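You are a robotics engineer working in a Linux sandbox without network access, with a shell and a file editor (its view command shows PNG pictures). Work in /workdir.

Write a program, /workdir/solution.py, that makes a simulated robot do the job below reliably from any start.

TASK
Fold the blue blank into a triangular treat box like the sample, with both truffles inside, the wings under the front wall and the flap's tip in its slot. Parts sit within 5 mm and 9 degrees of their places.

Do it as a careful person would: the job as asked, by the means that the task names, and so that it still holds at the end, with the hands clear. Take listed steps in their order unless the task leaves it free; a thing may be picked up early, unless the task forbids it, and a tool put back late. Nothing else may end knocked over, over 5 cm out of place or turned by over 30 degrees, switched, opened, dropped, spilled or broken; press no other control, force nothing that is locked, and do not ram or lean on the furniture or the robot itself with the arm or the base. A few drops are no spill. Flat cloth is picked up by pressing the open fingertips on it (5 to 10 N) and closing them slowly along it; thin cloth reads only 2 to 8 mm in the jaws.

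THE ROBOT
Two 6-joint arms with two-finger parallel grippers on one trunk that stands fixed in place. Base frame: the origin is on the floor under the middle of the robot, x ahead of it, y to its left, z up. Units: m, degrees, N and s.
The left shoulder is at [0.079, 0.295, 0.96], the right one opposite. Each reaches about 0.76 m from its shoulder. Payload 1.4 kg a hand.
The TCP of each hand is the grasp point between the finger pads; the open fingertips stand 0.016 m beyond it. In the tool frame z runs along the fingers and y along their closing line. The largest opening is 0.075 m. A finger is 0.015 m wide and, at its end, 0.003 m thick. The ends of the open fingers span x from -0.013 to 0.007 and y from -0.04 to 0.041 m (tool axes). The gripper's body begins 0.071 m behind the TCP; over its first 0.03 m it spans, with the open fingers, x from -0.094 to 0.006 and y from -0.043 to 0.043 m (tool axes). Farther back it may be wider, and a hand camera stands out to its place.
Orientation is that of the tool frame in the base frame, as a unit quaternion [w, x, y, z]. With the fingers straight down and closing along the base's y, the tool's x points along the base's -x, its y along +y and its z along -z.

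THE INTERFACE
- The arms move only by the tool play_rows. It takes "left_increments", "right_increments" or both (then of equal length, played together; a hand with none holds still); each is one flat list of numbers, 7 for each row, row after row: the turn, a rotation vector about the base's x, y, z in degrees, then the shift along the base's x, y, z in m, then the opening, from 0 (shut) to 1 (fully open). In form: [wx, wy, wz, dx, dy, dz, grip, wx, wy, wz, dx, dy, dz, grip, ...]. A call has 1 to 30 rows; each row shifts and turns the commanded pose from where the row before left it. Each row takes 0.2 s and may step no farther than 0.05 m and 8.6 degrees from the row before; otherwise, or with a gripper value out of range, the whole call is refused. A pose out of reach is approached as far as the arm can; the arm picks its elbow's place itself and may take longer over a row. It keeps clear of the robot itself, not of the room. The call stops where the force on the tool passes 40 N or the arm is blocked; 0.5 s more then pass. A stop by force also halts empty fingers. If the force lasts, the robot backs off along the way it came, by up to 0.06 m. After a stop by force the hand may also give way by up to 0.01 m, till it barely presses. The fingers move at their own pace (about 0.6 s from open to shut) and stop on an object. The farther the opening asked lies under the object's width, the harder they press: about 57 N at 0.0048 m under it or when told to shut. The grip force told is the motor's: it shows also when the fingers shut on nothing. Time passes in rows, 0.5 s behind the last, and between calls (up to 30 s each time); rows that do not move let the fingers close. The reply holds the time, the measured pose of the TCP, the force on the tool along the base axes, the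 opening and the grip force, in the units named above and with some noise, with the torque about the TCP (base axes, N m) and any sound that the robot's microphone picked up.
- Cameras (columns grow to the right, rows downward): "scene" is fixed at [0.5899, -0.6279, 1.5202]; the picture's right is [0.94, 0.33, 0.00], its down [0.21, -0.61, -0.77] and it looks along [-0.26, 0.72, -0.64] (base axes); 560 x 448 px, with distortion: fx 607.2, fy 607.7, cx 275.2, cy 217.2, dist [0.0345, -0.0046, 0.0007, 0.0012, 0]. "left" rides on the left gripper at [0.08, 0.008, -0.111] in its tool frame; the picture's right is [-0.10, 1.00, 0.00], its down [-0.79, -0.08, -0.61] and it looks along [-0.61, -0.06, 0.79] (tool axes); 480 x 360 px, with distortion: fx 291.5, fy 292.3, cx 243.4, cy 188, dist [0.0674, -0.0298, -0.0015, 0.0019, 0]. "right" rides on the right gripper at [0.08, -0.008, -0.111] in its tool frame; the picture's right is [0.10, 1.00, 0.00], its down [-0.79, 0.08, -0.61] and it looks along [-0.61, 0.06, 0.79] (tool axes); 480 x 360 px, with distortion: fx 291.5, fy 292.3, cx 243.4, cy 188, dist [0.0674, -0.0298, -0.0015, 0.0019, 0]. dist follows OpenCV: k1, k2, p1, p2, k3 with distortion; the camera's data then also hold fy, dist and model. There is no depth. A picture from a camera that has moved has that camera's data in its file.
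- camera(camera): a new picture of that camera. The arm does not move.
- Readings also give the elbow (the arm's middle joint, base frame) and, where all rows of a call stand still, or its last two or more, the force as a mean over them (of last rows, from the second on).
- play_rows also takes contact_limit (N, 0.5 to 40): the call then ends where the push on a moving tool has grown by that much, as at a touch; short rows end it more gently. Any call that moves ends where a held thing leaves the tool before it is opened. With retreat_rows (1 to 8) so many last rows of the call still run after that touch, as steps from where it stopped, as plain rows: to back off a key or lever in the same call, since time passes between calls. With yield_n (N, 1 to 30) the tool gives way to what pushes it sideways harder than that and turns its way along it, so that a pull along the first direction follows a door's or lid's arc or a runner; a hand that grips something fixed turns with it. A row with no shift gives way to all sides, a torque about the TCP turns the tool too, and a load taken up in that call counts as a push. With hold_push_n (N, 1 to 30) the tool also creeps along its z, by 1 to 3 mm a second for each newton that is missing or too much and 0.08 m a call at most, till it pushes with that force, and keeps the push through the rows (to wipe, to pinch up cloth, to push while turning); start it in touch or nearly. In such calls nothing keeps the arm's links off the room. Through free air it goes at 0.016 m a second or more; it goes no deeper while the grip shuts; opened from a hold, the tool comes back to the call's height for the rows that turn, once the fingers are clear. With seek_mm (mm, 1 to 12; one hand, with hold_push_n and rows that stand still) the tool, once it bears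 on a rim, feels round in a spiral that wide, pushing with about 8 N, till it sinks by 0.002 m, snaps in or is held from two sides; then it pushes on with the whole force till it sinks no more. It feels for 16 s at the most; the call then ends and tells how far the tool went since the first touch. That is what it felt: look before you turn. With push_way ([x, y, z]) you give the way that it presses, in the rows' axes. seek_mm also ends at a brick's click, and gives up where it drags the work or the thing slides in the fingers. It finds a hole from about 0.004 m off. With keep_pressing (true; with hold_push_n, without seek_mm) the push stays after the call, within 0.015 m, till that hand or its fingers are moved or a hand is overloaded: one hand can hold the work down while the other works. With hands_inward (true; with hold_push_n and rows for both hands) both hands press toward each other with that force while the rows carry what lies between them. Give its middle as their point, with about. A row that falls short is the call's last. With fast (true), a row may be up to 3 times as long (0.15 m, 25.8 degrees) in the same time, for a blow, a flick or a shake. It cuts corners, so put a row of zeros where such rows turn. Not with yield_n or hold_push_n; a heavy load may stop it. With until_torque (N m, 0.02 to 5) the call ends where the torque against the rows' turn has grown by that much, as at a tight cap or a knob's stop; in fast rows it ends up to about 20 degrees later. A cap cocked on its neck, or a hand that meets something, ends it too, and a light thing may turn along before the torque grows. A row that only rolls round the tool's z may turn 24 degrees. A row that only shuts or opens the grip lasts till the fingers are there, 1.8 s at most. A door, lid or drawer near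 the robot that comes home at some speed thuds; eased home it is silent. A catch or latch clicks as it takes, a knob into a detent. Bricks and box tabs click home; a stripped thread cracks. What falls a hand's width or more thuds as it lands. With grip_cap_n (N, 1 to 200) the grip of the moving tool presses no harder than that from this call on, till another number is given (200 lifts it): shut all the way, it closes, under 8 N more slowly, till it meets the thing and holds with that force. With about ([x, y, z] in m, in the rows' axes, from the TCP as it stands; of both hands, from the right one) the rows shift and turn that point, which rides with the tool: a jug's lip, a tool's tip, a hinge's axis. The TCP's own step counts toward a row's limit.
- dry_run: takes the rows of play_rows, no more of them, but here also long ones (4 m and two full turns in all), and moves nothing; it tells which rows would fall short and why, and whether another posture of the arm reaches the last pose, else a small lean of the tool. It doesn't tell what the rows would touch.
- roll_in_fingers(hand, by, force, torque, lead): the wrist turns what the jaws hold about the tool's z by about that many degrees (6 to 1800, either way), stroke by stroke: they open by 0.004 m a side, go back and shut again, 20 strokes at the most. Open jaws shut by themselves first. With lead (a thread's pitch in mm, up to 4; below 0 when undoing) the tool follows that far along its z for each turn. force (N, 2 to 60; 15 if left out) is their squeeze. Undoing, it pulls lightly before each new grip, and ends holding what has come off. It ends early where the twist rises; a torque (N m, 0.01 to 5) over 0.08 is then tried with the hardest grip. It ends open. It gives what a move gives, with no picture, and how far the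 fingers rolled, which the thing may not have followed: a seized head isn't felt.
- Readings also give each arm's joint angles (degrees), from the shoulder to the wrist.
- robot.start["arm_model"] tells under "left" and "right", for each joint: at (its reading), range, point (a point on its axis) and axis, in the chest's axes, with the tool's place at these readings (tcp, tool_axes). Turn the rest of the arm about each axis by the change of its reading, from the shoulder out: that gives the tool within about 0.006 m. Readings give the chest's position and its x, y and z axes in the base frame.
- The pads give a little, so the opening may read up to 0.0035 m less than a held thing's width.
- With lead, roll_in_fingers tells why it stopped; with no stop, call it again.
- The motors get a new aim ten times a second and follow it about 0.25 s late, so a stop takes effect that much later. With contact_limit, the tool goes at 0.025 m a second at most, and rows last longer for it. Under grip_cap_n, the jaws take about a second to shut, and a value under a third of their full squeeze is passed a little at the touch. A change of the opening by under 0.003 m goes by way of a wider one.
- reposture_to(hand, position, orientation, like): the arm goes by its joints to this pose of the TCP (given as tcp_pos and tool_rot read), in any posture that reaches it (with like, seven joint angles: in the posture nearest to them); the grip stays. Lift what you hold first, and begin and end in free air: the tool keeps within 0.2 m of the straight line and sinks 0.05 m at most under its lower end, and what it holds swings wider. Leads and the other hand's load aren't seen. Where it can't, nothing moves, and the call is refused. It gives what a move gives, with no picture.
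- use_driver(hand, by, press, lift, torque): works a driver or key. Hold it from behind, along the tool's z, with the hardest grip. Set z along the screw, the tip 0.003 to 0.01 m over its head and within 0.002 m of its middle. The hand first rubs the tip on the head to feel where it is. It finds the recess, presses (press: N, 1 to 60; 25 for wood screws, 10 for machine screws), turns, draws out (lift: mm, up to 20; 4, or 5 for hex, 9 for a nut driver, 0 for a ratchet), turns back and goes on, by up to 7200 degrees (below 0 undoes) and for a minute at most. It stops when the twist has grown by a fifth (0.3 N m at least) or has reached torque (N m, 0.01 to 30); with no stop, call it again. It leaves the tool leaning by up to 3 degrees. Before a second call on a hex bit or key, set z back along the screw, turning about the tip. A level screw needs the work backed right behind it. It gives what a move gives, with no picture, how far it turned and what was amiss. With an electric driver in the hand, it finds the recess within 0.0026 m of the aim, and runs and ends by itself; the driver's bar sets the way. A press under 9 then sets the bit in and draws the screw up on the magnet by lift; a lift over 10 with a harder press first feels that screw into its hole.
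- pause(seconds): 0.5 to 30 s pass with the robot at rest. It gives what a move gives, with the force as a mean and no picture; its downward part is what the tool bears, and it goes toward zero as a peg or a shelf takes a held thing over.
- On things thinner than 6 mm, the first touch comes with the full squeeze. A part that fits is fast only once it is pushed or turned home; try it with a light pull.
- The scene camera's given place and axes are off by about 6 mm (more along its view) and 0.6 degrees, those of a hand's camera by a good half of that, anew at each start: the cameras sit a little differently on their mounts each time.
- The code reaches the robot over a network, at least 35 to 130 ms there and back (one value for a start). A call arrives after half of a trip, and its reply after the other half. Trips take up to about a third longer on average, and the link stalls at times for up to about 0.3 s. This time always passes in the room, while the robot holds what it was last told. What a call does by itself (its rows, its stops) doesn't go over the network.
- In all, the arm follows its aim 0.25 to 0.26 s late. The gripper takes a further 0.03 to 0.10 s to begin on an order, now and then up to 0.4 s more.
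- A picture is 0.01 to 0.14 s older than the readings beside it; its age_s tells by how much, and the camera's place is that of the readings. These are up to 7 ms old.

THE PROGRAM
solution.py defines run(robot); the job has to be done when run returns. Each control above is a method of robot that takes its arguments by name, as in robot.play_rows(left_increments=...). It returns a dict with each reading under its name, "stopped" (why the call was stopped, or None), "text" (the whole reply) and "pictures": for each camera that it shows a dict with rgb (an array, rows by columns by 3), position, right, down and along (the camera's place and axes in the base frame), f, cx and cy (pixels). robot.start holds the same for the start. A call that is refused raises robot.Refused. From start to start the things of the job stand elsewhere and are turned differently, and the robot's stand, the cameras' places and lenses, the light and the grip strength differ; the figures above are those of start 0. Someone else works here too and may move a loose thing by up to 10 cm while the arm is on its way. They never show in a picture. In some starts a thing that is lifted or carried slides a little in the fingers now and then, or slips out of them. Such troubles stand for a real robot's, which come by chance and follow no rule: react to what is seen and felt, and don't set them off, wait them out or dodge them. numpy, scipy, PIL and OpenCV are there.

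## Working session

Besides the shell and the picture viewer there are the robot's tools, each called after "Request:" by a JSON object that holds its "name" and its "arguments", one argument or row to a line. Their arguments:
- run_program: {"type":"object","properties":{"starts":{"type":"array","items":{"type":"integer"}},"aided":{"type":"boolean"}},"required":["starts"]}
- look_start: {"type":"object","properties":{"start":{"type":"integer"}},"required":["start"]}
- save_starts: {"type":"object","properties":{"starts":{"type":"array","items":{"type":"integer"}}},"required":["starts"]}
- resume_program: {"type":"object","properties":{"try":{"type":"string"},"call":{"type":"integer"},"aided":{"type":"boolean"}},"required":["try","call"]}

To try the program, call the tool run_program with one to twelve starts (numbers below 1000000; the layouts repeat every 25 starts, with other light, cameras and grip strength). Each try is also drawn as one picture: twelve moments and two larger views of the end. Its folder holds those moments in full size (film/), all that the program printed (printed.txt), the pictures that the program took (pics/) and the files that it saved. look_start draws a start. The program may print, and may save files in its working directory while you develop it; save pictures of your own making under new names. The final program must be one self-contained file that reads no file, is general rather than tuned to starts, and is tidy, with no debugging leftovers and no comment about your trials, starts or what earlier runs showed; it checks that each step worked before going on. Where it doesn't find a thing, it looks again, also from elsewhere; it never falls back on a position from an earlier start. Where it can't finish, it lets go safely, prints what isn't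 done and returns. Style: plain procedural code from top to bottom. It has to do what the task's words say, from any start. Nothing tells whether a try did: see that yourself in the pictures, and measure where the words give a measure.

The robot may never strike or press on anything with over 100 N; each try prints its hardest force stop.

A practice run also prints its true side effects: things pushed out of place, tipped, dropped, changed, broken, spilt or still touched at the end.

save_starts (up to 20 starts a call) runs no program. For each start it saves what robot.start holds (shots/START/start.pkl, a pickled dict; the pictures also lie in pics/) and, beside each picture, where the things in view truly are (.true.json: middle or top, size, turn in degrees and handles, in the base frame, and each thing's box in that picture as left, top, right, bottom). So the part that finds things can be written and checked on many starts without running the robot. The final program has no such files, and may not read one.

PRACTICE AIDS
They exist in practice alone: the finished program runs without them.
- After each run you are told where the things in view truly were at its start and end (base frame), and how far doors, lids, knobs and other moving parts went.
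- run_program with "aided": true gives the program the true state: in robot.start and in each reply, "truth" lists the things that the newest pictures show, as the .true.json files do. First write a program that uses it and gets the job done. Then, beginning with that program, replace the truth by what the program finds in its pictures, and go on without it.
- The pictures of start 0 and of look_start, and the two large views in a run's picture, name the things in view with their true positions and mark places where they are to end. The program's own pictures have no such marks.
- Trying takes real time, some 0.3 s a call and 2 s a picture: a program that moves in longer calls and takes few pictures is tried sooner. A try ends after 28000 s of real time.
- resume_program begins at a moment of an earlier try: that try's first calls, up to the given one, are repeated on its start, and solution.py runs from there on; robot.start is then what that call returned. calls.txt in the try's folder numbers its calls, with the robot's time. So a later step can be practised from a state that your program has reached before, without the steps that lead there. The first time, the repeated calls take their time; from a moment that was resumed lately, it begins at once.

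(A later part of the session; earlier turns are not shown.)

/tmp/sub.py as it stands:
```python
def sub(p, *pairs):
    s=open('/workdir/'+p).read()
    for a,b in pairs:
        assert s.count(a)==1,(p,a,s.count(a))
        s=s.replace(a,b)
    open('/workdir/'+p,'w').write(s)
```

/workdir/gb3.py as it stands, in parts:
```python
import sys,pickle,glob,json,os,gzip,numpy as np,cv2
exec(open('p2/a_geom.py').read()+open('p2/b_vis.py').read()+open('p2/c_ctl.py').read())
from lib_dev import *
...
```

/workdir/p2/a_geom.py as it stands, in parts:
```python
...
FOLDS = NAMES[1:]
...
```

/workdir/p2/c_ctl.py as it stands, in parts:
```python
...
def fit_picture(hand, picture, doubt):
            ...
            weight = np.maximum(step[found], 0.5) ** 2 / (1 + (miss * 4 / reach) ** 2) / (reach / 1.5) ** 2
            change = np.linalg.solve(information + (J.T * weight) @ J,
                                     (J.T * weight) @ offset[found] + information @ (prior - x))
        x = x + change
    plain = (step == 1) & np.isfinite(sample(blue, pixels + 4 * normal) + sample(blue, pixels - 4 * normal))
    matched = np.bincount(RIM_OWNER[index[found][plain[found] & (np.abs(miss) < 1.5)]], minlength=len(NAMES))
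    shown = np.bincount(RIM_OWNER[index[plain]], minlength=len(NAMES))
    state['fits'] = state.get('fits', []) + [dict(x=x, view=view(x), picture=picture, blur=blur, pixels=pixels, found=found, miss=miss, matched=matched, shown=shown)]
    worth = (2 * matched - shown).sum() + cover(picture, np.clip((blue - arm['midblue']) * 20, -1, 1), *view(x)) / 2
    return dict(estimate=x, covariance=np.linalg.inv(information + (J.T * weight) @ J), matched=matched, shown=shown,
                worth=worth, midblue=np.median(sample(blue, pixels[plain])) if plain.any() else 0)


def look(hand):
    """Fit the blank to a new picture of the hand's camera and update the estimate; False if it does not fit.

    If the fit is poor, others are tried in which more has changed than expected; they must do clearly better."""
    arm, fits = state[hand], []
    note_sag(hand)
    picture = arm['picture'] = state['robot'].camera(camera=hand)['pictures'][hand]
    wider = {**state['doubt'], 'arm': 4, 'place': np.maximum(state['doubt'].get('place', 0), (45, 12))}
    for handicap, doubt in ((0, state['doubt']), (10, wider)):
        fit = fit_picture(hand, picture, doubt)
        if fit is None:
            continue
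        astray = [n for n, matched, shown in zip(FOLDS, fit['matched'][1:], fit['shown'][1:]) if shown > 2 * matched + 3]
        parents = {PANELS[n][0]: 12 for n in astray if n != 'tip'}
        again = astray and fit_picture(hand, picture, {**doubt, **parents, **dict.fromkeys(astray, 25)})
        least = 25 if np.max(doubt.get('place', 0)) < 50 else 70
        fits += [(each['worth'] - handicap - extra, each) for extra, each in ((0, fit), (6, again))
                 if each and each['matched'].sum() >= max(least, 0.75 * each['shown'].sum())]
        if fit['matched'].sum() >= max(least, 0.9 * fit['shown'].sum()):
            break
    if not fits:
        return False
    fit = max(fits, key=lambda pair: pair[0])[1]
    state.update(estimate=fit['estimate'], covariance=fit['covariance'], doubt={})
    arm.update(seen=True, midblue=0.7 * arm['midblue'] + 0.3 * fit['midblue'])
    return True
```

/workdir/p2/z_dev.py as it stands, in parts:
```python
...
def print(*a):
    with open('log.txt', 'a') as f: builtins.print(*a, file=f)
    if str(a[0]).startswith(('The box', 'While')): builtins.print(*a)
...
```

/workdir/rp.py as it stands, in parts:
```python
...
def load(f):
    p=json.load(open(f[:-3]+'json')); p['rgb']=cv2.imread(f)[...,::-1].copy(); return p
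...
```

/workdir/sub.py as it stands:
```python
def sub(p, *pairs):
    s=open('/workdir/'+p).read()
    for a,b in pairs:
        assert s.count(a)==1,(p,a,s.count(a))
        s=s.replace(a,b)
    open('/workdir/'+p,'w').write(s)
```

```bash
cd /workdir; cat runs/090_start102/log.txt; ls runs/090_start102; sed -n 1,90p p2/d_fold.py
```

```text
Ll 15 True 70/70 b37.1  j [-1.   2.5 -3.2] [472 164 -32] T 473 166 -31 front=119 back=121 flap=120 tip=97 Rend=72 Lend=74 Rwing=96 Lwing=96 
Ll 17 False 22/23 b9.1 x2 j [0. 0. 0.] [472 164 -32] T 473 166 -31  
Ll 19 True 60/61 b3.1  j [ 2.2 -2.3  2.7] [468 164 -31] T 473 166 -31  
Lr 22 True 41/41 b35.6  j [-6.8  0.9  4. ] [469 166 -31] T 473 166 -31  
Lr 24 True 35/35 b4.1  j [-2.5  3.7 -5.7] [470 163 -30] T 473 166 -31  
Lr 26 True 35/37 b2.8  j [-1.1 -0.1 -0.4] [471 165 -30] T 473 166 -31  
CHECKPOINT boot 27
Ll 30 True 79/80 b2.0  j [-0.8  1.4 -0.7] [470 166 -30] T 473 166 -31  ERR front-20
Lr 33 False 21/21 b7.7 x2 j [0. 0. 0.] [470 166 -30] T 473 166 -31  ERR front-20
Lr 35 False 17/19 b9.7 x2 j [0. 0. 0.] [470 166 -30] T 473 166 -31  ERR front-20
Lr 37 False 27/32 b9.7 x2 j [0. 0. 0.] [470 166 -30] T 473 166 -31  ERR front-20
Lr 39 False 23/26 b10.5 x2 j [0. 0. 0.] [470 166 -30] T 473 166 -31  ERR front-20
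Lr 41 False 30/106 b11.1 x2 j [0. 0. 0.] [470 166 -30] T 473 166 -31  ERR front-20
calls.txt
ck_boot.pkl
film
film.png
fit_015.jpg
fit_017.jpg
fit_019.jpg
fit_022.jpg
fit_024.jpg
fit_026.jpg
fit_030.jpg
fit_033.jpg
fit_035.jpg
fit_037.jpg
fit_039.jpg
fit_041.jpg
forces.txt
log.txt
look_015.pkl
look_017.pkl
look_019.pkl
look_022.pkl
look_024.pkl
look_026.pkl
look_030.pkl
look_033.pkl
look_035.pkl
look_037.pkl
look_039.pkl
look_041.pkl
pics
printed.txt
solution.py
# ---------------------------------------------------------------- creasing, with the left hand
# The fingers close across the crease: the inner one is on the parent's side, the outer one
# beyond the panel. Lean is their turn about the crease, tilt their slant along it.

TILTS = (8, 12, 16, 20, 25, 30, 35, 40)
JAW_STEP = 3.5  # smaller changes of the opening go by way of a wider one
LENGTH = {'front': 68, 'back': 73, 'flap': 44.5, 'tip': 9.1, 'left end': 58.4, 'right end': 58.4}


def outward(H):
    """+1 if the frame's y points away from the left shoulder, else -1."""
    return 1 if H[:2, 1] @ (H[:2, 3] - state['left']['point'][0][:2]) > 0 else -1


def fingers(H, x, y, z, lean, tilt, side):
    """The pose with the middle of the fingertips at x, y, z in a crease's frame."""
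    return H @ shift(x, y, z) @ turn_y(-lean) @ turn_z(90 * side) @ turn_y(-tilt) @ DOWN


def astride(name, inner, y, lean, opening, tilt, lift=0):
    """The pose with the inner fingertip at x = inner on the parent, pressed flat on the table."""
    H = blank()['base'] @ CREASE[name]
    x, z = inner + opening / 2 * cos(lean), lift + 0.04 * tilt + opening / 2 * sin(lean)
    return fingers(H, x, y, z, lean, tilt, outward(H))


def view_of(hand, point, height, lean=0):
    """A pose at that height which has the point in the free part of the hand camera's picture."""
    def pose(tilt):
        far = (height / cos(lean) - 32 * sin(tilt)) / (cos(tilt) - 0.35 * sin(tilt))
        return (shift(*point) @ turn_z(heading(hand, point)[0] + lean) @ turn_x(lean) @ turn_y(-tilt) @ DOWN
                @ shift(0.35 * far - 32, 0, -far))
    return pose(choose(hand, lambda tilt: [pose(tilt)], range(8, 50, 4), 'a view'))


def survey(hand='left', opening=FULL_OPENING):
    """Look at the whole blank from above; if need be from other sides too, searching ever wider."""
    for higher, lean, *wider in ((0, 0, 60, 25), (25, 20, 130, 50), (90, 0, 130, 180), (90, -20, 200, 180), (150, 0, 0, 0)):
        travel(hand, view_of(hand, blank()['base'][:3, 3], free_height() + higher, lean), opening)
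        if look(hand):
            return
        may_have_moved(*wider)
    raise Trouble('the blank is not to be seen')


def back_off(hand, distance=30):
    pose = tip_pose(hand, 'aim')
    move(hand, *[eased(hand, pose @ shift(z=-d)) for d in (distance / 2, distance)], still=1)


def aim(hand, pose, opening, height=None):
    """Go to a pose near the blank and look from there; pose() follows the estimate."""
    for _ in range(3):
        travel(hand, eased(hand, pose()), opening, height)
        if not look(hand):
            break
        if np.linalg.norm(gap(tip_pose(hand), pose())[:3]) < 20:
            return
    raise Trouble('the blank is not where it was')


def pushed(spot, way, angle):
    """How the flat blank moves in its own frame when its edge is pushed at spot until it has turned by angle."""
    middle, gyration = np.array([0, 11]), 75
    lever = (spot[0] - middle[0]) * sin(way) - (spot[1] - middle[1]) * cos(way)
    pivot = shift(*(middle + gyration ** 2 / lever * np.array([-sin(way), cos(way)])))
    return pivot @ turn_z(np.sign(lever) * angle) @ inv(pivot)


def place_of(T):
    return np.array([*T[:2, 3], np.degrees(np.arctan2(T[1, 0], T[0, 0]))])


def push_flat(cost):
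    """Push an edge of the flat blank along the table with a finger's inner face, to the place of least cost."""
    edges = [((50, -90), 180), ((38, -103), 90), ((50, 95), 180), ((25, 134.2), -137)]
    edges += [((86, -37.8), 120), ((84, 14), -120)] if max(map(angle_of, ENDS)) < 4 else []
    edges += [((-x, y), 180 - way) for (x, y), way in edges]
    edges = [((x, y), way) for (x, y), way in edges
             if apply(blank()['base'], (x - 10 * cos(way), y - 10 * sin(way), 0))[0] > state['home'][0] - 85]
    pushes = sorted(((spot, way, angle) for spot, way in edges for angle in (10, 20, 32)),
                    key=lambda push: cost(place_of(blank()['base'] @ pushed(*push))))

    def poses(option):
        (spot, way, angle), lean, tilt = option
        edge = shift(*spot) @ turn_z(way + 180)
        side = outward(blank()['base'] @ pushed(spot, way, angle / 2) @ edge)
        stops = [(0, 10, 35), (0, 10, 0)] + [(a, -12 * (a > 0), 0) for a in np.linspace(0, angle, 5)]
        return [fingers(blank()['base'] @ pushed(spot, way, a) @ edge, x - 20 * cos(lean), 0, z + 20 * sin(lean),
                        -lean, tilt, side) for a, x, z in stops]
```

```bash
cd /workdir; python3 -c "
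import cv2,numpy as np
ims=[cv2.resize(cv2.imread('runs/090_start102/fit_%03d.jpg'%k),(640,480)) for k in (22,30,33,37,39,41)]
cv2.imwrite('a.png',np.vstack([np.hstack(ims[:3]),np.hstack(ims[3:])]))"
```

```text
(no output)
```

View /workdir/a.png

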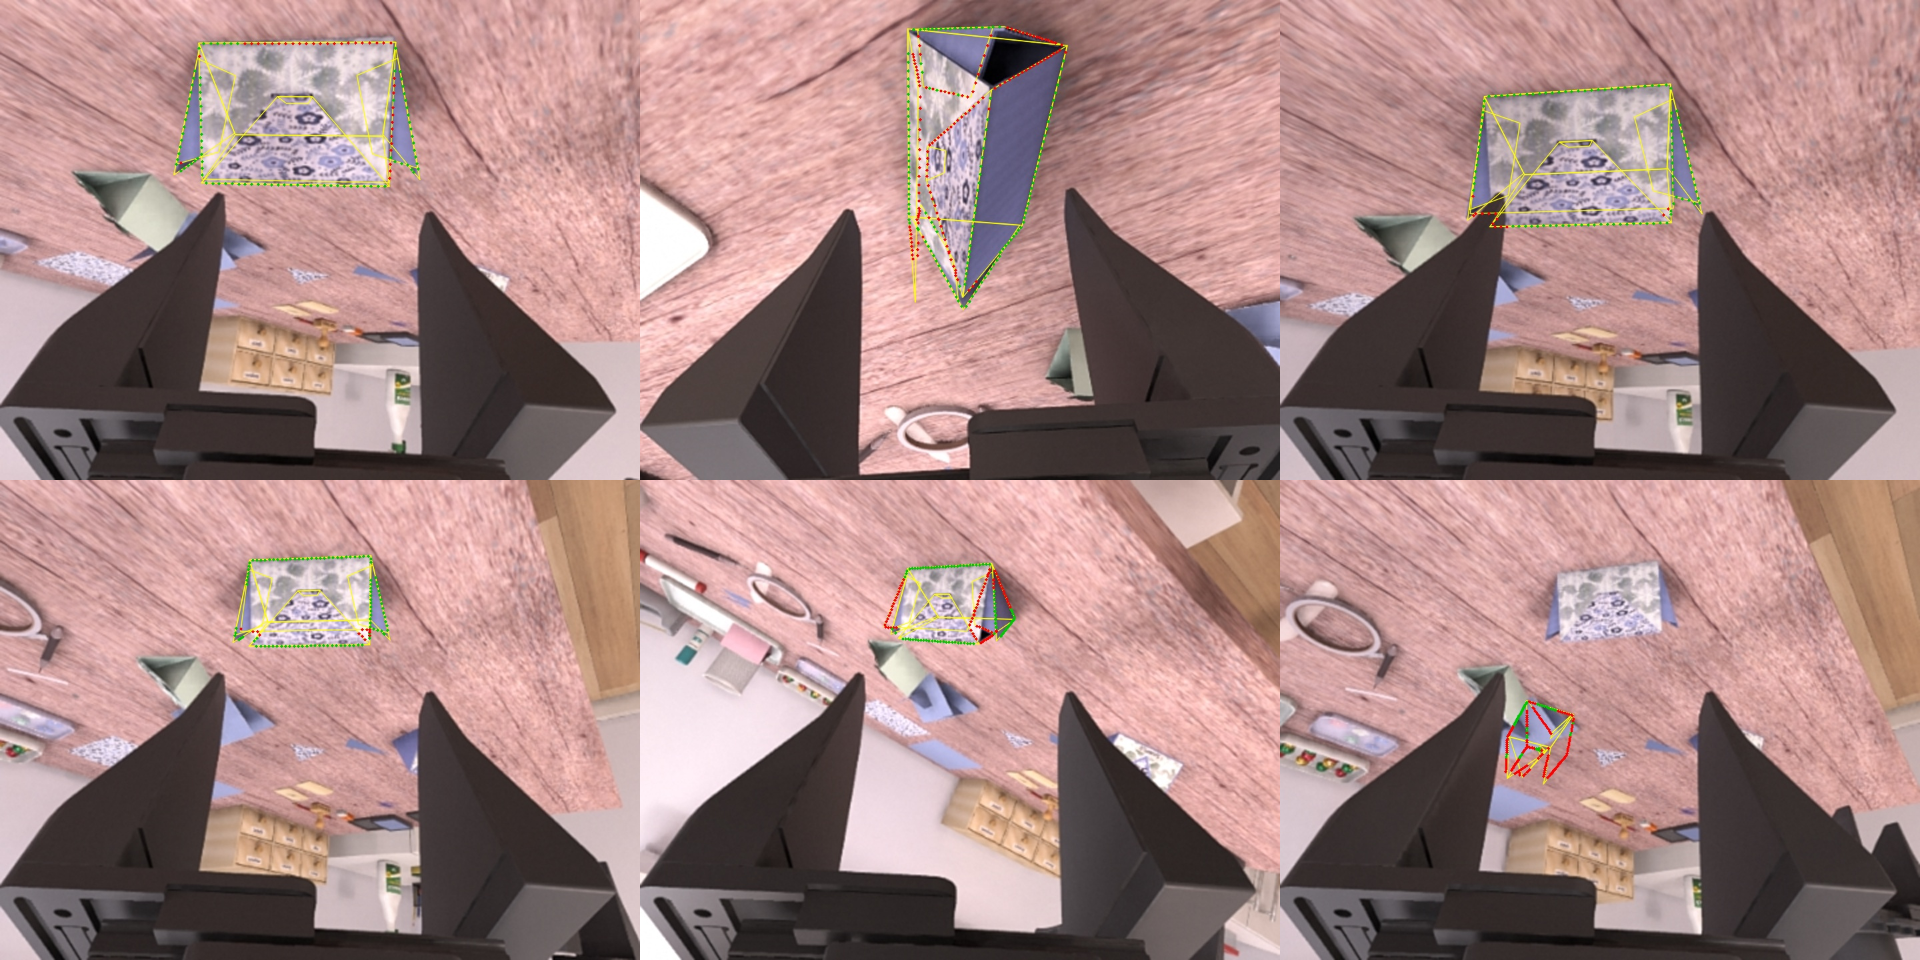

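```bash
cd /workdir; cat p2/b_vis.py; cat evalfit2.py
```

```text
# ---------------------------------------------------------------- pictures


def camera_pose(picture):
    axes = np.c_[picture['right'], picture['down'], picture['along']]
    return frame(nearest_rotation(axes), np.array(picture['position']) * 1000)


def project(picture, camera, points):
    local = apply(inv(camera), points)
    x, y = np.moveaxis(local[..., :2] / np.maximum(local[..., 2:], 1), -1, 0)
    k1, k2, p1, p2, _ = picture['dist']
    r2 = np.minimum(x * x + y * y, 2.0)
    radial = 1 + k1 * r2 + k2 * r2 * r2
    return np.stack([picture['f'] * (x * radial + 2 * p1 * x * y + p2 * (r2 + 2 * x * x)) + picture['cx'],
                     picture['fy'] * (y * radial + p1 * (r2 + 2 * y * y) + 2 * p2 * x * y) + picture['cy']], -1)


def rays(picture, camera, pixels):
    K = np.array([[picture['f'], 0, picture['cx']], [0, picture['fy'], picture['cy']], [0, 0, 1]])
    flat = cv2.undistortPoints(np.asarray(pixels, float).reshape(-1, 1, 2), K, np.array(picture['dist']))[:, 0]
    return np.c_[flat, np.ones(len(flat))] @ camera[:3, :3].T


def sample(image, pixels):
    """Image values at the pixels; NaN outside."""
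    if not pixels.size:
        return np.zeros(pixels.shape[:-1])
    grid = pixels.astype(np.float32).reshape(len(pixels), -1, 2)
    values = cv2.remap(image, grid[..., 0], grid[..., 1], cv2.INTER_LINEAR,
                       borderMode=cv2.BORDER_CONSTANT, borderValue=np.nan)
    return values.reshape(pixels.shape[:-1])


def blueness(picture):
    """How much bluer than red each pixel is; NaN on the dark robot."""
    rgb = picture['rgb'].astype(np.float32)
    blue = (rgb[..., 2] - rgb[..., 0]) / (rgb.sum(2) + 30)
    smooth = cv2.GaussianBlur(rgb, (0, 0), 0.8)
    dark = ((smooth.max(2) < 95) & (np.ptp(smooth, axis=2) < 22)).astype(np.uint8)
    dark = cv2.dilate(cv2.morphologyEx(dark, cv2.MORPH_OPEN, np.ones((3, 3), np.uint8)), np.ones((5, 5), np.uint8))
    blue[dark > 0] = np.nan
    return blue


def sharpness(picture):
    """How much faster the colour changes at each pixel than in its surroundings, as a share of itself."""
    light = np.log(cv2.GaussianBlur(picture['rgb'].astype(np.float32), (0, 0), 1) + 20)
    slope = np.sqrt(np.square(np.gradient(light, axis=(0, 1))).sum(0).mean(2))
    return slope - cv2.blur(cv2.erode(slope, np.ones((9, 9), np.uint8)), (9, 9))


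def first_hit(frames, origin, directions):
    """For each ray the first panel it meets (-1: none) and how blue that face is."""
    depth, panel, level = np.full(len(directions), np.inf), np.full(len(directions), -1), np.zeros(len(directions))
    for k, n in enumerate(NAMES):
        o, d = apply(inv(frames[n]), origin), directions @ frames[n][:3, :3]
        t = (CARD / 2 - o[2]) / (d[:, 2] + 1e-12)
        corner = OUTLINE[n][:, :2]
        side = np.roll(corner, -1, 0) - corner
        offset = (o[:2] + t[:, None] * d[:, :2])[:, None] - corner
        hit = (side[:, 0] * offset[..., 1] >= side[:, 1] * offset[..., 0]).all(1) & (t > 0) & (t < depth)
        depth[hit], panel[hit], level[hit] = t[hit], k, 0.5 if o[2] < 0 and n in PATTERNED else 1
    return panel, level


def rim_points(frames, chosen=slice(None), ahead=0):
    """The edge points in the room, shifted along their edges by ahead."""
    T = np.array([frames[n] for n in NAMES])[RIM_OWNER[chosen]]
    return np.einsum('nij,nj->ni', T[:, :3, :3], RIM[chosen] + ahead * RIM_ALONG[chosen]) + T[:, :3, 3]


def expected_edges(picture, camera, frames):
    """Rim points that should show: index, pixel, normal toward the less blue side, step in blueness (0: blue on blue)."""
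    points = rim_points(frames)
    pixels = project(picture, camera, points)
    along = project(picture, camera, rim_points(frames, ahead=0.5)) - pixels
    normal = np.c_[along[:, 1], -along[:, 0]] / (np.linalg.norm(along, axis=1)[:, None] + 1e-9)
    probes = np.concatenate([pixels + k * normal for k in (-3.5, -1, 1, 3.5)])
    panel, level = (v.reshape(4, -1) for v in first_hit(frames, camera[:3, 3], rays(picture, camera, probes)))
    step = level[1] - level[2]
    good = ((panel[1] == RIM_OWNER) | (panel[2] == RIM_OWNER)) & (level[0] == level[1]) & (level[2] == level[3])
    faces = np.array([frames[n][:3, 2] for n in NAMES])
    angled = np.abs((faces[panel[1]] * faces[panel[2]]).sum(1)) < 0.8
    shaded = (level.min(0) == 1) & (panel[0] == panel[1]) & (panel[2] == panel[3]) & angled
    good &= ((step != 0) | shaded & (points[:, 2] > TABLE + 4)) & (apply(inv(camera), points)[:, 2] > 30)
    good &= ((pixels > 4) & (pixels < np.array(picture['rgb'].shape[1::-1]) - 5)).all(1)
    index = np.nonzero(good)[0]
    return index, pixels[index], normal[index] * np.where(step[index, None] < 0, -1, 1), np.abs(step[index])


def find_steps(blue, pixels, normal, step, reach):
    """How far along its normal each expected step lies; NaN where there is none."""
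    offsets = np.arange(-reach - 3, reach + 3.01, 0.5)
    line = pixels[:, None] + offsets[:, None] * normal[:, None]
    profile = sum(sample(blue, line + k * normal[:, None, ::-1] * [-1, 1]) for k in (-1, 0, 1)) / 3
    windows = np.lib.stride_tricks.sliding_window_view(profile, 13, axis=1)
    drop = np.nan_to_num(windows[..., :6].mean(2) - windows[..., 7:].mean(2), nan=-1)
    best = (drop * (1 - 0.3 * (offsets[6:-6] / reach) ** 2)).argmax(1)
    window, drop = windows[np.arange(len(best)), best], drop[np.arange(len(best)), best]
    high, low = window[:, :2].mean(1), window[:, -2:].mean(1)
    fine = (((window - low[:, None]) / (high - low + 1e-9)[:, None]).sum(1) - 6.5) / 2
    found = (drop > 0.06 * step) & (best > 0) & (best < len(offsets) - 13) & (np.abs(fine) < 2)
    return np.where(found, offsets[best + 6] + fine, np.nan)


def find_lines(sharp, pixels, normal, reach):
    """How far along its normal each expected change of shade lies; NaN where there is none."""
    offsets = np.arange(-reach - 2.5, reach + 2.51, 0.5)
    profile = np.nan_to_num(sample(sharp, pixels[:, None] + offsets[:, None] * normal[:, None]))
    windows = np.lib.stride_tricks.sliding_window_view(profile, 11, axis=1)
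    best = (windows.mean(2) * (1 - 0.3 * (offsets[5:-5] / reach) ** 2)).argmax(1)
    window = windows[np.arange(len(best)), best]
    fine = window ** 2 @ np.linspace(-2.5, 2.5, 11) / ((window ** 2).sum(1) + 1e-9)
    return np.where((window.max(1) > 0.016) & (np.abs(fine) < 1), offsets[best + 5] + fine, np.nan)


def step_support(blurred, pixels, normal, reach):
    """How well a blurred picture supports each expected step, from -1 to 1."""
    drop = sample(blurred, pixels - reach * normal) - sample(blurred, pixels + reach * normal)
    return np.clip(drop / 0.12, -1, 1)


def cover(picture, tint, camera, frames):
    """How many blue cells of the picture the blank covers, less those where its blue faces would lie on something else."""
    rows, columns = (v.ravel() for v in np.mgrid[4:tint.shape[0]:8, 4:tint.shape[1]:8])
    level = first_hit(frames, camera[:3, 3], rays(picture, camera, np.c_[columns, rows]))[1]
    seen = np.nan_to_num(tint[rows, columns])
    return seen[level == 1].sum() + np.maximum(seen[level == 0.5], 0).sum()


def fingertip_pixel(picture, guess):
    """The end of the dark finger that points up the picture near guess, or None."""
    zoom, left, top = 6, int(guess[0]) - 32, int(guess[1]) - 28
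    grey = picture['rgb'][top:top + 64, left:left + 64].astype(np.float32).mean(2)
    dark, bright = np.percentile(grey[-10:], 8), np.median(grey[:30])
    if bright - dark < 50:
        return None
    mask = cv2.resize(grey, None, fx=zoom, fy=zoom, interpolation=cv2.INTER_CUBIC) < (dark + bright) / 2
    labels = cv2.connectedComponents(cv2.morphologyEx(mask.astype(np.uint8), cv2.MORPH_OPEN, np.ones((11, 11), np.uint8)))[1]
    mask = labels == np.bincount(labels[-1], minlength=2)[1:].argmax() + 1
    width = mask.sum(1)
    end = np.argmax(width >= 3 * zoom)
    if not (zoom <= end <= 54 * zoom and 4 * zoom < width[end + 2 * zoom] < 10 * zoom):
        return None
    column = np.nonzero(mask[end + zoom:end + 2 * zoom])[1].mean()
    return np.array([left + (column + 0.5) / zoom - 0.5, top + end / zoom - 0.5])


def flat_candidates(picture, camera):
    """Places (x, y, yaw) where a flat blank fits the picture, the best first, each with its score."""
    cell, corner, half = 3, np.array([130, -330]), 60
    x, y = np.meshgrid(corner[0] + cell * np.arange(250), corner[1] + cell * np.arange(290))
    plan = sample(blueness(picture), project(picture, camera, np.stack([x, y, np.full(x.shape, TABLE)], -1)))
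    plan = np.nan_to_num(np.clip((plan - np.nanmedian(plan) - 0.09) * 30, -1, 1))
    found = []
    for yaw in range(-180, 180, 4):
        shape = np.zeros((2 * half + 1, 2 * half + 1), np.uint8)
        for outline in OUTLINE.values():
            cv2.fillPoly(shape, [np.round(apply(turn_z(yaw), outline)[:, :2] / cell + half).astype(np.int32)], 1)
        border = cv2.dilate(shape, np.ones((9, 9), np.uint8)) - shape
        scores = cv2.matchTemplate(plan, (shape / shape.sum() - border / border.sum()).astype(np.float32) / 2, cv2.TM_CCORR)
        row, column = np.unravel_index(scores.argmax(), scores.shape)
        found.append((float(scores.max()), (*(corner + cell * (np.array([column, row]) + half)), yaw)))
    return sorted(found, reverse=True)




def gold_balls(picture, camera, height):
    """Middles of the gold things that would be as big as a truffle at this height over the table."""
    rgb = cv2.GaussianBlur(picture['rgb'].astype(np.float32), (0, 0), 0.7)
    gold = (rgb[..., 1] - rgb[..., 2]) / (rgb.sum(2) + 30)
    mask = cv2.morphologyEx((gold > 0.11).astype(np.uint8), cv2.MORPH_CLOSE, np.ones((3, 3), np.uint8))
    cv2.drawContours(mask, cv2.findContours(mask, cv2.RETR_EXTERNAL, cv2.CHAIN_APPROX_NONE)[0], -1, 1, cv2.FILLED)
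    if not len(rows):
        return []
    depth, gold = cv2.distanceTransform(mask, cv2.DIST_L2, 5)[rows, columns], gold[rows, columns]
    directions = rays(picture, camera, np.c_[columns, rows])
    lengths = np.linalg.norm(directions, axis=1)
    directions, solid_angles = directions / lengths[:, None], 1 / (lengths ** 3 * picture['f'] ** 2)
    depth[(directions[:, 2] > -0.4) | (gold < 0.11)] = 0
    balls = []
    while depth.max() > 3:
        seed = near = depth.argmax(keepdims=True)
        for _ in range(6):
            axis = solid_angles[near] @ directions[near]
            middle = camera[:3, 3] + axis * (TABLE + height - camera[2, 3]) / axis[2]
            off = np.linalg.norm(np.cross(directions, middle - camera[:3, 3]), axis=1)
            near = off < 13
        depth[seed] = depth[off < 20] = 0
        areas = solid_angles * np.sum((middle - camera[:3, 3]) ** 2)
        if areas[near].sum() > 260 and areas[~near & (off < 21)].sum() < 190 and np.percentile(gold[near], 75) > 0.16:
            balls += [middle] if all(np.linalg.norm(middle - ball) > 17 for ball in balls) else []
    return balls
# evalfit2.py dir mode every runs... : refit saved looks; mode plain | kick
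import sys,glob,gzip,pickle,time,numpy as np,cv2,zlib
cv2.setNumThreads(1)
d,mode,every=sys.argv[1:4]
G={}; exec(compile(''.join(open('/workdir/%s/%s.py'%(d,n)).read()+'\n' for n in 'a_geom b_vis c_ctl d_fold d_shut d_fill e_job z_dev'.split()),'dev','exec'),G); S=G['state']; FOLDS=G['FOLDS']
files=sorted(f for r in sys.argv[4:] for f in glob.glob('runs/%s_*/look_*.pkl'%r))[::int(every)]
res={}; t0=time.time()
for f in files:
    hand,before,pic,truth=pickle.load(gzip.open(f)); S.clear(); S.update(before)
    if not truth or not S[hand]['seen']: continue
    S[hand].setdefault('midblue',0.015); S[hand].setdefault('sag',np.zeros(6)); S[hand].setdefault('force',0)
    rng=np.random.default_rng(zlib.crc32(f.encode())); kicked=None
    if mode=='kick':
        S['estimate']=S['estimate'].copy()
        if rng.random()<.5: S['estimate'][12:15]+=rng.normal(0,4,3)
        else:
            kicked=rng.choice(['front','back','left end','right end','left wing','right wing']); k=G['SLOT_OF'][kicked]
            S['estimate'][k]+=rng.uniform(10,25)*(rng.choice([-1,1]) if S['estimate'][k]>25 else 1)
    class R:
        def camera(s,camera): return {'pictures':pic}
    S['robot']=R(); ok=G['_look'](hand); fits=S.pop('fits',[]); fit=[x for x in fits if x['x'] is S['estimate']]
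    res[f]=dict(ok=ok,n=len(fits),kicked=kicked,err={k:G['angle_of'](k)-truth[k]['now'] for k in FOLDS if k in truth},m=(fit[0]['matched'].sum(),fit[0]['shown'].sum()) if fit else None,place=S['estimate'][12:15].copy())
pickle.dump(res,open('ev_%s_%s.pkl'%(d,mode),'wb'))
print(d,mode,len(res),'looks %.2fs each'%((time.time()-t0)/len(res)),'fits %.2f'%np.mean([r['n'] for r in res.values()]),'fail',sum(not r['ok'] for r in res.values()),'share<.9:',sum(r['m'][0]<.9*r['m'][1] for r in res.values() if r['m']),
  ' '.join('%s:%d'%(G['short'](k),sum(abs(r['err'].get(k,0))>(9 if k=='tip' or 'wing' in k else 5) for r in res.values() if r['ok'])) for k in FOLDS))
```

```bash
cd /workdir; cat > t20.py <<'E'
import sys,glob,gzip,pickle,time,numpy as np,cv2,zlib
cv2.setNumThreads(1)
G={}; exec(compile(''.join(open('/workdir/p2/%s.py'%(n)).read()+'\n' for n in 'a_geom b_vis c_ctl d_fold d_shut d_fill e_job z_dev'.split()),'dev','exec'),G); S=G['state']; FOLDS=G['FOLDS']
files=[]
for r in ('076','081','085'):
    for d in sorted(glob.glob('runs/%s_*'%r)):
        l=sorted(glob.glob(d+'/look_*.pkl'),key=lambda f:int(f.split('_')[-1][:-4]))
        files+=l[-1:]
files+=['runs/090_start102/look_030.pkl']
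for f in files:
  out=[]
  for prior in (None,90,75):
    hand,before,pic,truth=pickle.load(gzip.open(f)); S.clear(); S.update(before)
    S[hand].setdefault('midblue',0.015); S[hand].setdefault('sag',np.zeros(6)); S[hand].setdefault('force',0)
    if prior:
        for e in G['ENDS']: S['estimate'][G['SLOT_OF'][e]]=prior
    G['may_have_bent']('front','back',*G['ENDS'])
    class R:
        def camera(s,camera): return {'pictures':pic}
    S['robot']=R(); ok=G['_look'](hand); S.pop('fits',[])
    out.append('%s %s'%(ok,' '.join('%.0f'%G['angle_of'](k) for k in ('left end','right end','front','back'))))
  print(f[5:],hand,'T',' '.join('%.0f'%truth[k]['now'] for k in ('left end','right end','front','back')),' | '.join(out))
E
python3 t20.py
```

```text
076_start11/look_518.pkl left T 94 91 119 120 True 95 88 98 120 | True 95 87 98 120 | True 74 86 99 120
076_start12/look_544.pkl left T 93 93 119 121 True 94 92 93 120 | True 93 88 91 120 | True 75 86 94 120
076_start5/look_563.pkl right T 93 91 32 54 True 94 92 32 54 | True 95 92 32 54 | True 95 92 32 54
076_start6/look_495.pkl left T 93 93 119 120 True 94 88 101 120 | True 94 86 101 120 | True 72 87 98 120
076_start7/look_486.pkl left T 93 92 120 121 True 94 86 102 120 | True 94 85 102 120 | True 78 81 104 120
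076_start9/look_715.pkl left T 93 89 119 121 True 94 85 105 120 | True 93 83 105 120 | True 68 82 101 120
081_start13/look_556.pkl left T 94 89 119 121 True 93 86 95 120 | True 92 86 95 120 | True 74 79 96 120
081_start14/look_534.pkl left T 93 92 120 120 True 93 87 102 120 | True 92 86 102 120 | True 76 83 101 120
081_start15/look_636.pkl left T 94 82 63 71 True 92 101 98 55 | False 90 90 107 42 | False 75 75 107 42
081_start16/look_495.pkl left T 94 92 119 121 True 95 90 102 120 | True 95 84 101 120 | True 72 86 104 120
081_start18/look_610.pkl left T 92 94 119 121 True 94 85 102 120 | True 94 84 101 120 | True 70 80 101 120
081_start20/look_509.pkl left T 94 93 119 121 True 93 86 97 120 | True 93 85 97 120 | True 74 83 97 120
081_start21/look_496.pkl left T 93 91 119 121 True 92 87 100 120 | True 92 85 100 120 | True 73 81 99 120
081_start22/look_515.pkl left T 93 94 119 121 True 91 97 96 120 | True 92 86 96 120 | True 74 82 99 120
085_start23/look_518.pkl left T 94 92 120 121 True 93 86 105 120 | True 93 85 105 120 | True 74 85 105 120
085_start24/look_447.pkl left T 93 92 120 120 True 93 88 105 120 | True 93 85 105 120 | True 73 85 105 120
085_start25/look_487.pkl left T 93 93 120 120 True 94 88 105 120 | True 94 86 102 120 | True 74 85 105 120
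085_start26/look_504.pkl left T 91 89 120 120 True 93 86 101 120 | True 93 86 101 120 | True 75 84 101 120
085_start27/look_613.pkl left T 89 92 120 120 True 93 87 100 119 | True 93 87 100 119 | True 75 80 99 119
085_start28/look_450.pkl left T 94 92 119 121 True 94 85 103 120 | True 93 84 103 120 | True 74 82 103 120
085_start29/look_588.pkl left T 94 91 119 121 True 94 89 102 120 | True 94 87 102 120 | True 72 85 98 120
085_start33/look_490.pkl left T 94 92 120 120 True 93 88 99 120 | True 93 86 99 120 | True 74 85 99 120
090_start102/look_030.pkl left T 74 72 119 121 True 73 74 99 121 | True 89 73 99 121 | True 73 75 99 121
```

```bash
cd /workdir; sed -i "s/    G\['may_have_bent'\]('front','back',\*G\['ENDS'\])/    S['doubt'].update(front=1,flap=1); G['may_have_bent'](*G['ENDS'])/" t20.py; python3 t20.py
```

```text
076_start11/look_518.pkl left T 94 91 119 120 True 93 89 120 128 | True 93 88 120 128 | True 74 87 120 120
076_start12/look_544.pkl left T 93 93 119 121 True 96 90 120 120 | True 92 87 120 120 | True 75 78 120 120
076_start5/look_563.pkl right T 93 91 32 54 True 94 92 32 54 | True 95 92 32 54 | True 95 92 32 54
076_start6/look_495.pkl left T 93 93 119 120 True 93 88 120 125 | True 92 88 120 125 | True 72 81 120 127
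076_start7/look_486.pkl left T 93 92 120 121 True 92 89 120 127 | True 92 88 120 127 | True 72 84 120 127
076_start9/look_715.pkl left T 93 89 119 121 True 92 87 120 120 | True 92 90 120 120 | True 68 82 120 120
081_start13/look_556.pkl left T 94 89 119 121 True 92 88 120 128 | True 91 88 120 128 | True 75 78 120 120
081_start14/look_534.pkl left T 93 92 120 120 True 91 88 120 126 | True 90 88 120 121 | True 74 82 120 120
081_start15/look_636.pkl left T 94 82 63 71 True 94 105 106 54 | False 90 90 107 42 | False 75 75 107 42
081_start16/look_495.pkl left T 94 92 119 121 True 94 93 119 120 | True 92 88 120 127 | True 72 80 119 120
081_start18/look_610.pkl left T 92 94 119 121 True 93 93 119 120 | True 93 90 119 120 | True 69 81 120 120
081_start20/look_509.pkl left T 94 93 119 121 True 96 90 120 120 | True 90 87 120 120 | True 73 81 120 125
081_start21/look_496.pkl left T 93 91 119 121 True 89 89 120 126 | True 89 88 120 126 | True 73 84 120 120
081_start22/look_515.pkl left T 93 94 119 121 True 92 89 120 129 | True 90 88 120 129 | True 73 81 120 124
085_start23/look_518.pkl left T 94 92 120 121 True 91 93 120 120 | True 91 87 120 120 | True 74 82 119 127
085_start24/look_447.pkl left T 93 92 120 120 True 93 93 120 120 | True 92 87 120 127 | True 73 82 120 120
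085_start25/look_487.pkl left T 93 93 120 120 True 95 90 120 120 | True 92 87 120 127 | True 74 82 120 120
085_start26/look_504.pkl left T 91 89 120 120 True 92 88 120 126 | True 92 88 120 126 | True 77 87 120 120
085_start27/look_613.pkl left T 89 92 120 120 True 88 86 120 127 | True 88 86 120 127 | True 73 80 121 125
085_start28/look_450.pkl left T 94 92 119 121 True 92 88 120 127 | True 92 87 120 127 | True 74 86 120 127
085_start29/look_588.pkl left T 94 91 119 121 True 94 84 120 120 | True 93 84 120 120 | True 72 84 120 120
085_start33/look_490.pkl left T 94 92 120 120 True 92 87 120 120 | True 92 88 120 127 | True 73 87 120 120
090_start102/look_030.pkl left T 74 72 119 121 True 73 75 119 121 | True 73 81 119 121 | True 73 76 119 121
```

```bash
cd /workdir; cat > s1.py <<'E'
from sub import sub
sub('p2/c_ctl.py',
("""    worth = (2 * matched - shown).sum()""","""    evidence = step[found][np.abs(miss) < 1.5].sum()
    worth = (2 * matched - shown).sum()"""),
("""                worth=worth, midblue""","""                evidence=evidence, worth=worth, midblue"""),
("""                 if each and each['matched'].sum() >= max(least, 0.75 * each['shown'].sum())]
        if fit['matched'].sum() >= max(least, 0.9 * fit['shown'].sum()):""",
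"""                 if each and each['evidence'] >= least and each['matched'].sum() >= 0.75 * each['shown'].sum()]
        if fit['evidence'] >= least and fit['matched'].sum() >= 0.9 * fit['shown'].sum():"""))
E
python3 s1.py
cat > t21.py <<'E'
import sys,glob,gzip,pickle,time,numpy as np,cv2,zlib
cv2.setNumThreads(1)
G={}; exec(compile(''.join(open('/workdir/p2/%s.py'%(n)).read()+'\n' for n in 'a_geom b_vis c_ctl d_fold d_shut d_fill e_job z_dev'.split()),'dev','exec'),G); S=G['state']; FOLDS=G['FOLDS']
files=sys.argv[1:]
fp=G['fit_picture']; EV=[]
def f2(*a):
    r=fp(*a); EV.append(r and '%d:%d/%d'%(r['evidence'],r['matched'].sum(),r['shown'].sum())); return r
G['fit_picture']=f2
for f in files:
  out=[]
  for prior in (None,93,75):
    hand,before,pic,truth=pickle.load(gzip.open(f)); S.clear(); S.update(before); EV.clear()
    if prior:
        for e in G['ENDS']: S['estimate'][G['SLOT_OF'][e]]=prior
    G['expect']('front',120,1); G['expect']('flap',120,1); G['may_have_bent'](*G['ENDS']); S['doubt'].pop('place',0)
    class R:
        def camera(s,camera): return {'pictures':pic}
    S['robot']=R(); ok=G['_look'](hand); S.pop('fits',[])
    out.append('%s %s %s'%(ok,EV,' '.join('%.0f'%G['angle_of'](k) for k in ('left end','right end','front','back'))))
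  print(f[5:],hand,'T',' '.join('%.0f'%truth[k]['now'] for k in ('left end','right end','front','back')),' | '.join(out))
E
python3 t21.py runs/090_start102/look_0{22,24,26,33,35,37,39,41}.pkl
```

```text
090_start102/look_022.pkl right T 74 72 119 121 True ['71:41/41'] 74 75 120 121 | True ['31:0/0'] 93 93 120 121 | True ['71:41/41'] 74 75 120 121
090_start102/look_024.pkl right T 74 72 119 121 True ['77:35/35'] 74 73 120 121 | True ['42:17/17'] 93 74 120 121 | True ['75:35/35'] 73 73 120 121
090_start102/look_026.pkl right T 74 72 119 121 True ['67:33/35'] 74 75 120 121 | True ['51:18/28', '50:17/17'] 72 93 120 121 | True ['67:33/35'] 74 75 120 121
090_start102/look_033.pkl right T 74 72 119 121 True ['74:33/33'] 75 74 120 121 | True ['29:0/0'] 93 93 120 121 | True ['74:33/33'] 74 74 120 121
090_start102/look_035.pkl right T 74 72 119 121 True ['80:39/40'] 74 73 120 121 | True ['47:5/18', '57:21/22', '49:7/18', '50:14/14'] 93 73 120 121 | True ['79:38/40'] 74 73 120 121
090_start102/look_037.pkl right T 74 72 119 121 True ['80:37/37'] 74 73 120 121 | True ['31:0/0'] 93 93 120 120 | True ['81:37/37'] 74 74 120 121
090_start102/look_039.pkl right T 74 72 119 121 True ['70:31/32'] 74 74 120 121 | False ['50:9/16', '50:9/17', '53:12/18'] 93 93 120 121 | True ['70:31/32'] 74 75 120 121
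090_start102/look_041.pkl right T 74 72 119 121 True ['82:39/39'] 73 73 120 121 | True ['30:0/0'] 93 93 120 121 | True ['83:39/39'] 74 73 120 121
```

```bash
cd /workdir; sed -i "s/G\['may_have_bent'\](\*G\['ENDS'\]);/S['doubt'].update(dict.fromkeys(G['ENDS'],20));/" t21.py; python3 t21.py runs/090_start102/look_0{22,24,26,33,35,37,39,41}.pkl; grep -n "may_have_bent" p2/*.py; cat p2/d_fill.py
```

```text
090_start102/look_022.pkl right T 74 72 119 121 True ['72:41/41'] 74 75 120 121 | True ['72:41/41'] 74 75 120 121 | True ['72:41/41'] 74 75 120 121
090_start102/look_024.pkl right T 74 72 119 121 True ['77:35/35'] 74 73 120 121 | True ['42:17/17'] 93 73 120 121 | True ['77:35/35'] 74 73 120 121
090_start102/look_026.pkl right T 74 72 119 121 True ['67:32/34'] 74 75 120 121 | True ['73:34/47', '70:30/33'] 73 75 120 121 | True ['67:32/34'] 74 75 120 121
090_start102/look_033.pkl right T 74 72 119 121 True ['74:33/33'] 74 74 120 121 | True ['74:33/33'] 75 74 120 121 | True ['74:33/33'] 74 74 120 121
090_start102/look_035.pkl right T 74 72 119 121 True ['79:38/39'] 74 72 120 121 | True ['79:38/39'] 74 72 120 121 | True ['79:38/39'] 74 72 120 121
090_start102/look_037.pkl right T 74 72 119 121 True ['80:37/37'] 74 73 120 121 | True ['56:18/18'] 74 93 120 121 | True ['80:37/37'] 74 73 120 121
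090_start102/look_039.pkl right T 74 72 119 121 True ['70:31/32'] 74 75 120 121 | True ['57:21/22'] 73 93 120 121 | True ['70:31/32'] 74 75 120 121
090_start102/look_041.pkl right T 74 72 119 121 True ['82:39/39'] 73 73 120 121 | True ['30:0/0'] 93 93 120 121 | True ['82:39/39'] 73 73 120 121
p2/c_ctl.py:281:def may_have_bent(*names):
p2/d_fill.py:155:    may_have_bent('front', *ENDS)
p2/e_job.py:40:            may_have_bent(*set(FOLDS) - {'tip'})
p2/e_job.py:168:    may_have_bent('front', 'back')
p2/e_job.py:171:    may_have_bent(*ENDS)
# ---------------------------------------------------------------- the truffles, with the right hand

TRUFFLE = 25
MIDDLE = 10  # of a truffle, over what it lies on
DISH_FLOOR = 4


def clearance(pose, opening, points):
    """How far the nearest of the points is from the fingers and the gripper's body."""
    x, y, z = apply(inv(pose), points).T
    y = np.abs(y) - opening / 2
    fingers_gap = np.max([z, x - 2 - np.minimum(6, -0.3 * z), 0.81 * (0.73 * z - 7 - x), -y, 0.95 * (y - 3 + 0.33 * z)], 0)
    return np.minimum(fingers_gap, np.max([86 + z, np.abs(x) - 100, y + opening / 2 - 43], 0)).min()


def surface_of(truffles):
    ring = [(*polar(TRUFFLE / 2, angle), z) for angle in range(0, 360, 30) for z in (0, 8)]
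    return np.reshape(truffles, (-1, 1, 3)) + ring


def around_truffle(middle, tilt, lean, roll, opening, floor):
    """The pose around a truffle, raised if the fingertips would come lower than floor, and by how much."""
    pose = upright('right', middle, 0) @ inv(DOWN) @ turn_x(lean) @ turn_y(-tilt) @ DOWN @ turn_z(roll) @ shift(2.5, 0, 5.5)
    ends = [(x, y * (opening / 2 + 3), 0) for x in (-7, 2) for y in (-1, 1)]
    raised = max(0, TABLE + floor - apply(pose, ends)[:, 2].min())
    return shift(z=raised) @ pose, raised


def hand_turns(point):
    """Tilts, leans and rolls of the right hand, as upright as its reach allows."""
    least = choose('right', lambda tilt: [upright('right', point, tilt)], range(4, 50, 4), 'the truffle')
    return [(tilt, lean, roll) for tilt in (least, least + 5) for lean in (0, 12, -12) for roll in range(-105, 106, 15)]


def truffles_in_view(picture, floor):
    return gold_balls(picture, tip_pose('right') @ state['right']['mount'], floor + MIDDLE)


def is_inside(spot):
    """Whether a point, given in the blank's frame, is over the base."""
    return (np.abs(spot[:2]) < (48, 33)).all()


def loose_truffles(near, radius, floor=DISH_FLOOR):
    """The truffles that the right hand's camera shows outside the box and near a point, the nearest first."""
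    seen = truffles_in_view(state['robot'].camera(camera='right')['pictures']['right'], floor)
    seen = [t for t in seen if not is_inside(apply(inv(blank()['base']), t)) and np.linalg.norm((t - near)[:2]) < radius]
    return sorted(seen, key=lambda t: np.linalg.norm(t - near))


def count_truffles():
    """Look into the box. A truffle that was put in and shows neither there nor beside it lies under a wing."""
    survey('right', 0 if holds_truffle() else FULL_OPENING)
    seen = [apply(inv(blank()['base']), t) for t in truffles_in_view(state['right']['picture'], CARD)]
    seen = [t for t in seen if np.linalg.norm(t) < 125]
    hidden = sorted(state['inside'], key=lambda t: min([np.linalg.norm(t - other) for other in seen], default=0))[len(seen):]
    state['inside'] = [t for t in seen if is_inside(t)] + hidden
    print('   inside', state['inside'], len(hidden))


def find_truffle():
    """Look over the table to the right of the box, and then round it."""
    for offset in ((-25, -240), (-25, -140), (40, -300), (-25, -370), (0, -40), (80, -160), (0, 100)):
        spot = np.array([*(state['home'] + offset), TABLE])
        travel('right', view_of('right', spot, free_height()), FULL_OPENING)
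        found = loose_truffles(spot, 130)
        if found:
            return found
    raise Trouble('no truffle is to be seen')


def pick_truffle():
    """Take a truffle gently, from where the camera last shows it; one that has strayed, after feeling what it lies on."""
    def around(turn):
        return around_truffle(truffle, *turn, opening, floor + 2.5)

    def worth(turn):
        pose, raised = around(turn)
        return min(7, clearance(pose, opening, obstacles)) - 2 * raised - abs(turn[2]) / 60
    opening, floor = TRUFFLE + 14, DISH_FLOOR
    truffle, *others = found = find_truffle()
    untouched = state.setdefault('untouched', found)
    state['untouched'] = [t for t in untouched if np.linalg.norm(t - truffle) > 20]
    obstacles = np.vstack([rim_points(blank()), *surface_of(others)])
    turn = choose('right', lambda t: [around(t)[0]], sorted(hand_turns(truffle), key=worth)[::-1], 'the truffle')
    travel('right', shift(z=50) @ around(turn)[0], opening)
    for height in (24, 0) if len(untouched) > len(state['untouched']) else (24, -12, 0):
        seen = loose_truffles(truffle, 20, floor)
        print('   truffle', truffle, seen, turn, floor, [np.array(t['centre']) * 1000 for n, t in DEV['truth'].items() if n.startswith('gold')])
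        if not seen:
            raise Trouble('the truffle is not where it was')
        truffle = seen[0]
        pose = around(turn)[0]
        move('right', shift(z=24) @ pose, shift(z=height) @ pose, step=10 if height >= 0 else 4)
        if height < 0:
            floor += tip_pose('right')[2, 3] - pose[2, 3] + 3
            st('felt', 'right')
            move('right', shift(z=24) @ pose, step=10)
        settle('right', 1.5)
    st('around', 'right', cam='right')
    state['taken from'] = pose
    grip('right', 0, still=8)
    st('gripped', 'right', cam='right')
    move('right', shift(z=30) @ pose, step=10)
    if not holds_truffle():
        raise Trouble('the truffle is not in the fingers')


def holds_truffle():
    return state['right']['opening'] == 0 and abs(state['right']['width'] - TRUFFLE + 3) < 6


def way_into_box():
    """The choice of spot and hand turn, and the function that gives the poses from above the box down to that spot."""
    def poses(option):
        (u, v), turn = option
        return [around_truffle(apply(base(), (u * share, v, MIDDLE + 2 + z)), *turn, opening, 3)[0]
                for share, z in ((0.3, 50), (0.5, 25), (1, 0))]

    def worth(option):
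        path = poses(option)
        middles = [apply(pose, (-2.5, 0, -5.5)) for pose in path]
        room = [clearance(pose, opening, obstacles) for pose in path]
        room += [np.linalg.norm(obstacles - middle, axis=1).min() - TRUFFLE / 2 + 3 for middle in middles]
        room += [np.linalg.norm(other[:2] - option[0]) - TRUFFLE + 6 for other in state['inside']]
        return min(8, *room) - (middles[-1][2] - TABLE) / 2

    def base():
        return panel_frames(state['estimate'][PLACE], ())['base']
    opening, obstacles = TRUFFLE + 6, np.vstack([rim_points(blank()), *apply(base(), surface_of(state['inside']))])
    options = [((u, v), turn) for turn in hand_turns(base()[:3, 3]) for u in (-21, -15, -10, 15, 21) for v in (-8, -2)]
    option = choose('right', poses, sorted(options, key=worth)[::-1], 'the box')
    print('   into', option, worth(option))
    return lambda: poses(option)


def fill():
    """Bring one more truffle into the box."""
    poses = way_into_box()
    if not holds_truffle():
        pick_truffle()
    aim('right', lambda: shift(z=30) @ poses()[0], 0, 80)
    move('right', *poses()[:2], step=12)
    settle('right', 1.5)
    if not holds_truffle():
        raise Trouble('the truffle has slipped out')
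    st('over', 'right', cam='right')
    regardless(lambda: move('right', poses()[2], step=8))
    state['inside'].append(apply(inv(blank()['base']) @ poses()[2], (-2.5, 0, -5.5)))
    st('down', 'right', cam='right')
    grip('right', TRUFFLE + 7.5)
    st('released', 'right', cam='right')
    move('right', *poses()[1::-1], step=12, still=0)
    may_have_moved(12, 8)
    may_have_bent('front', *ENDS)
```

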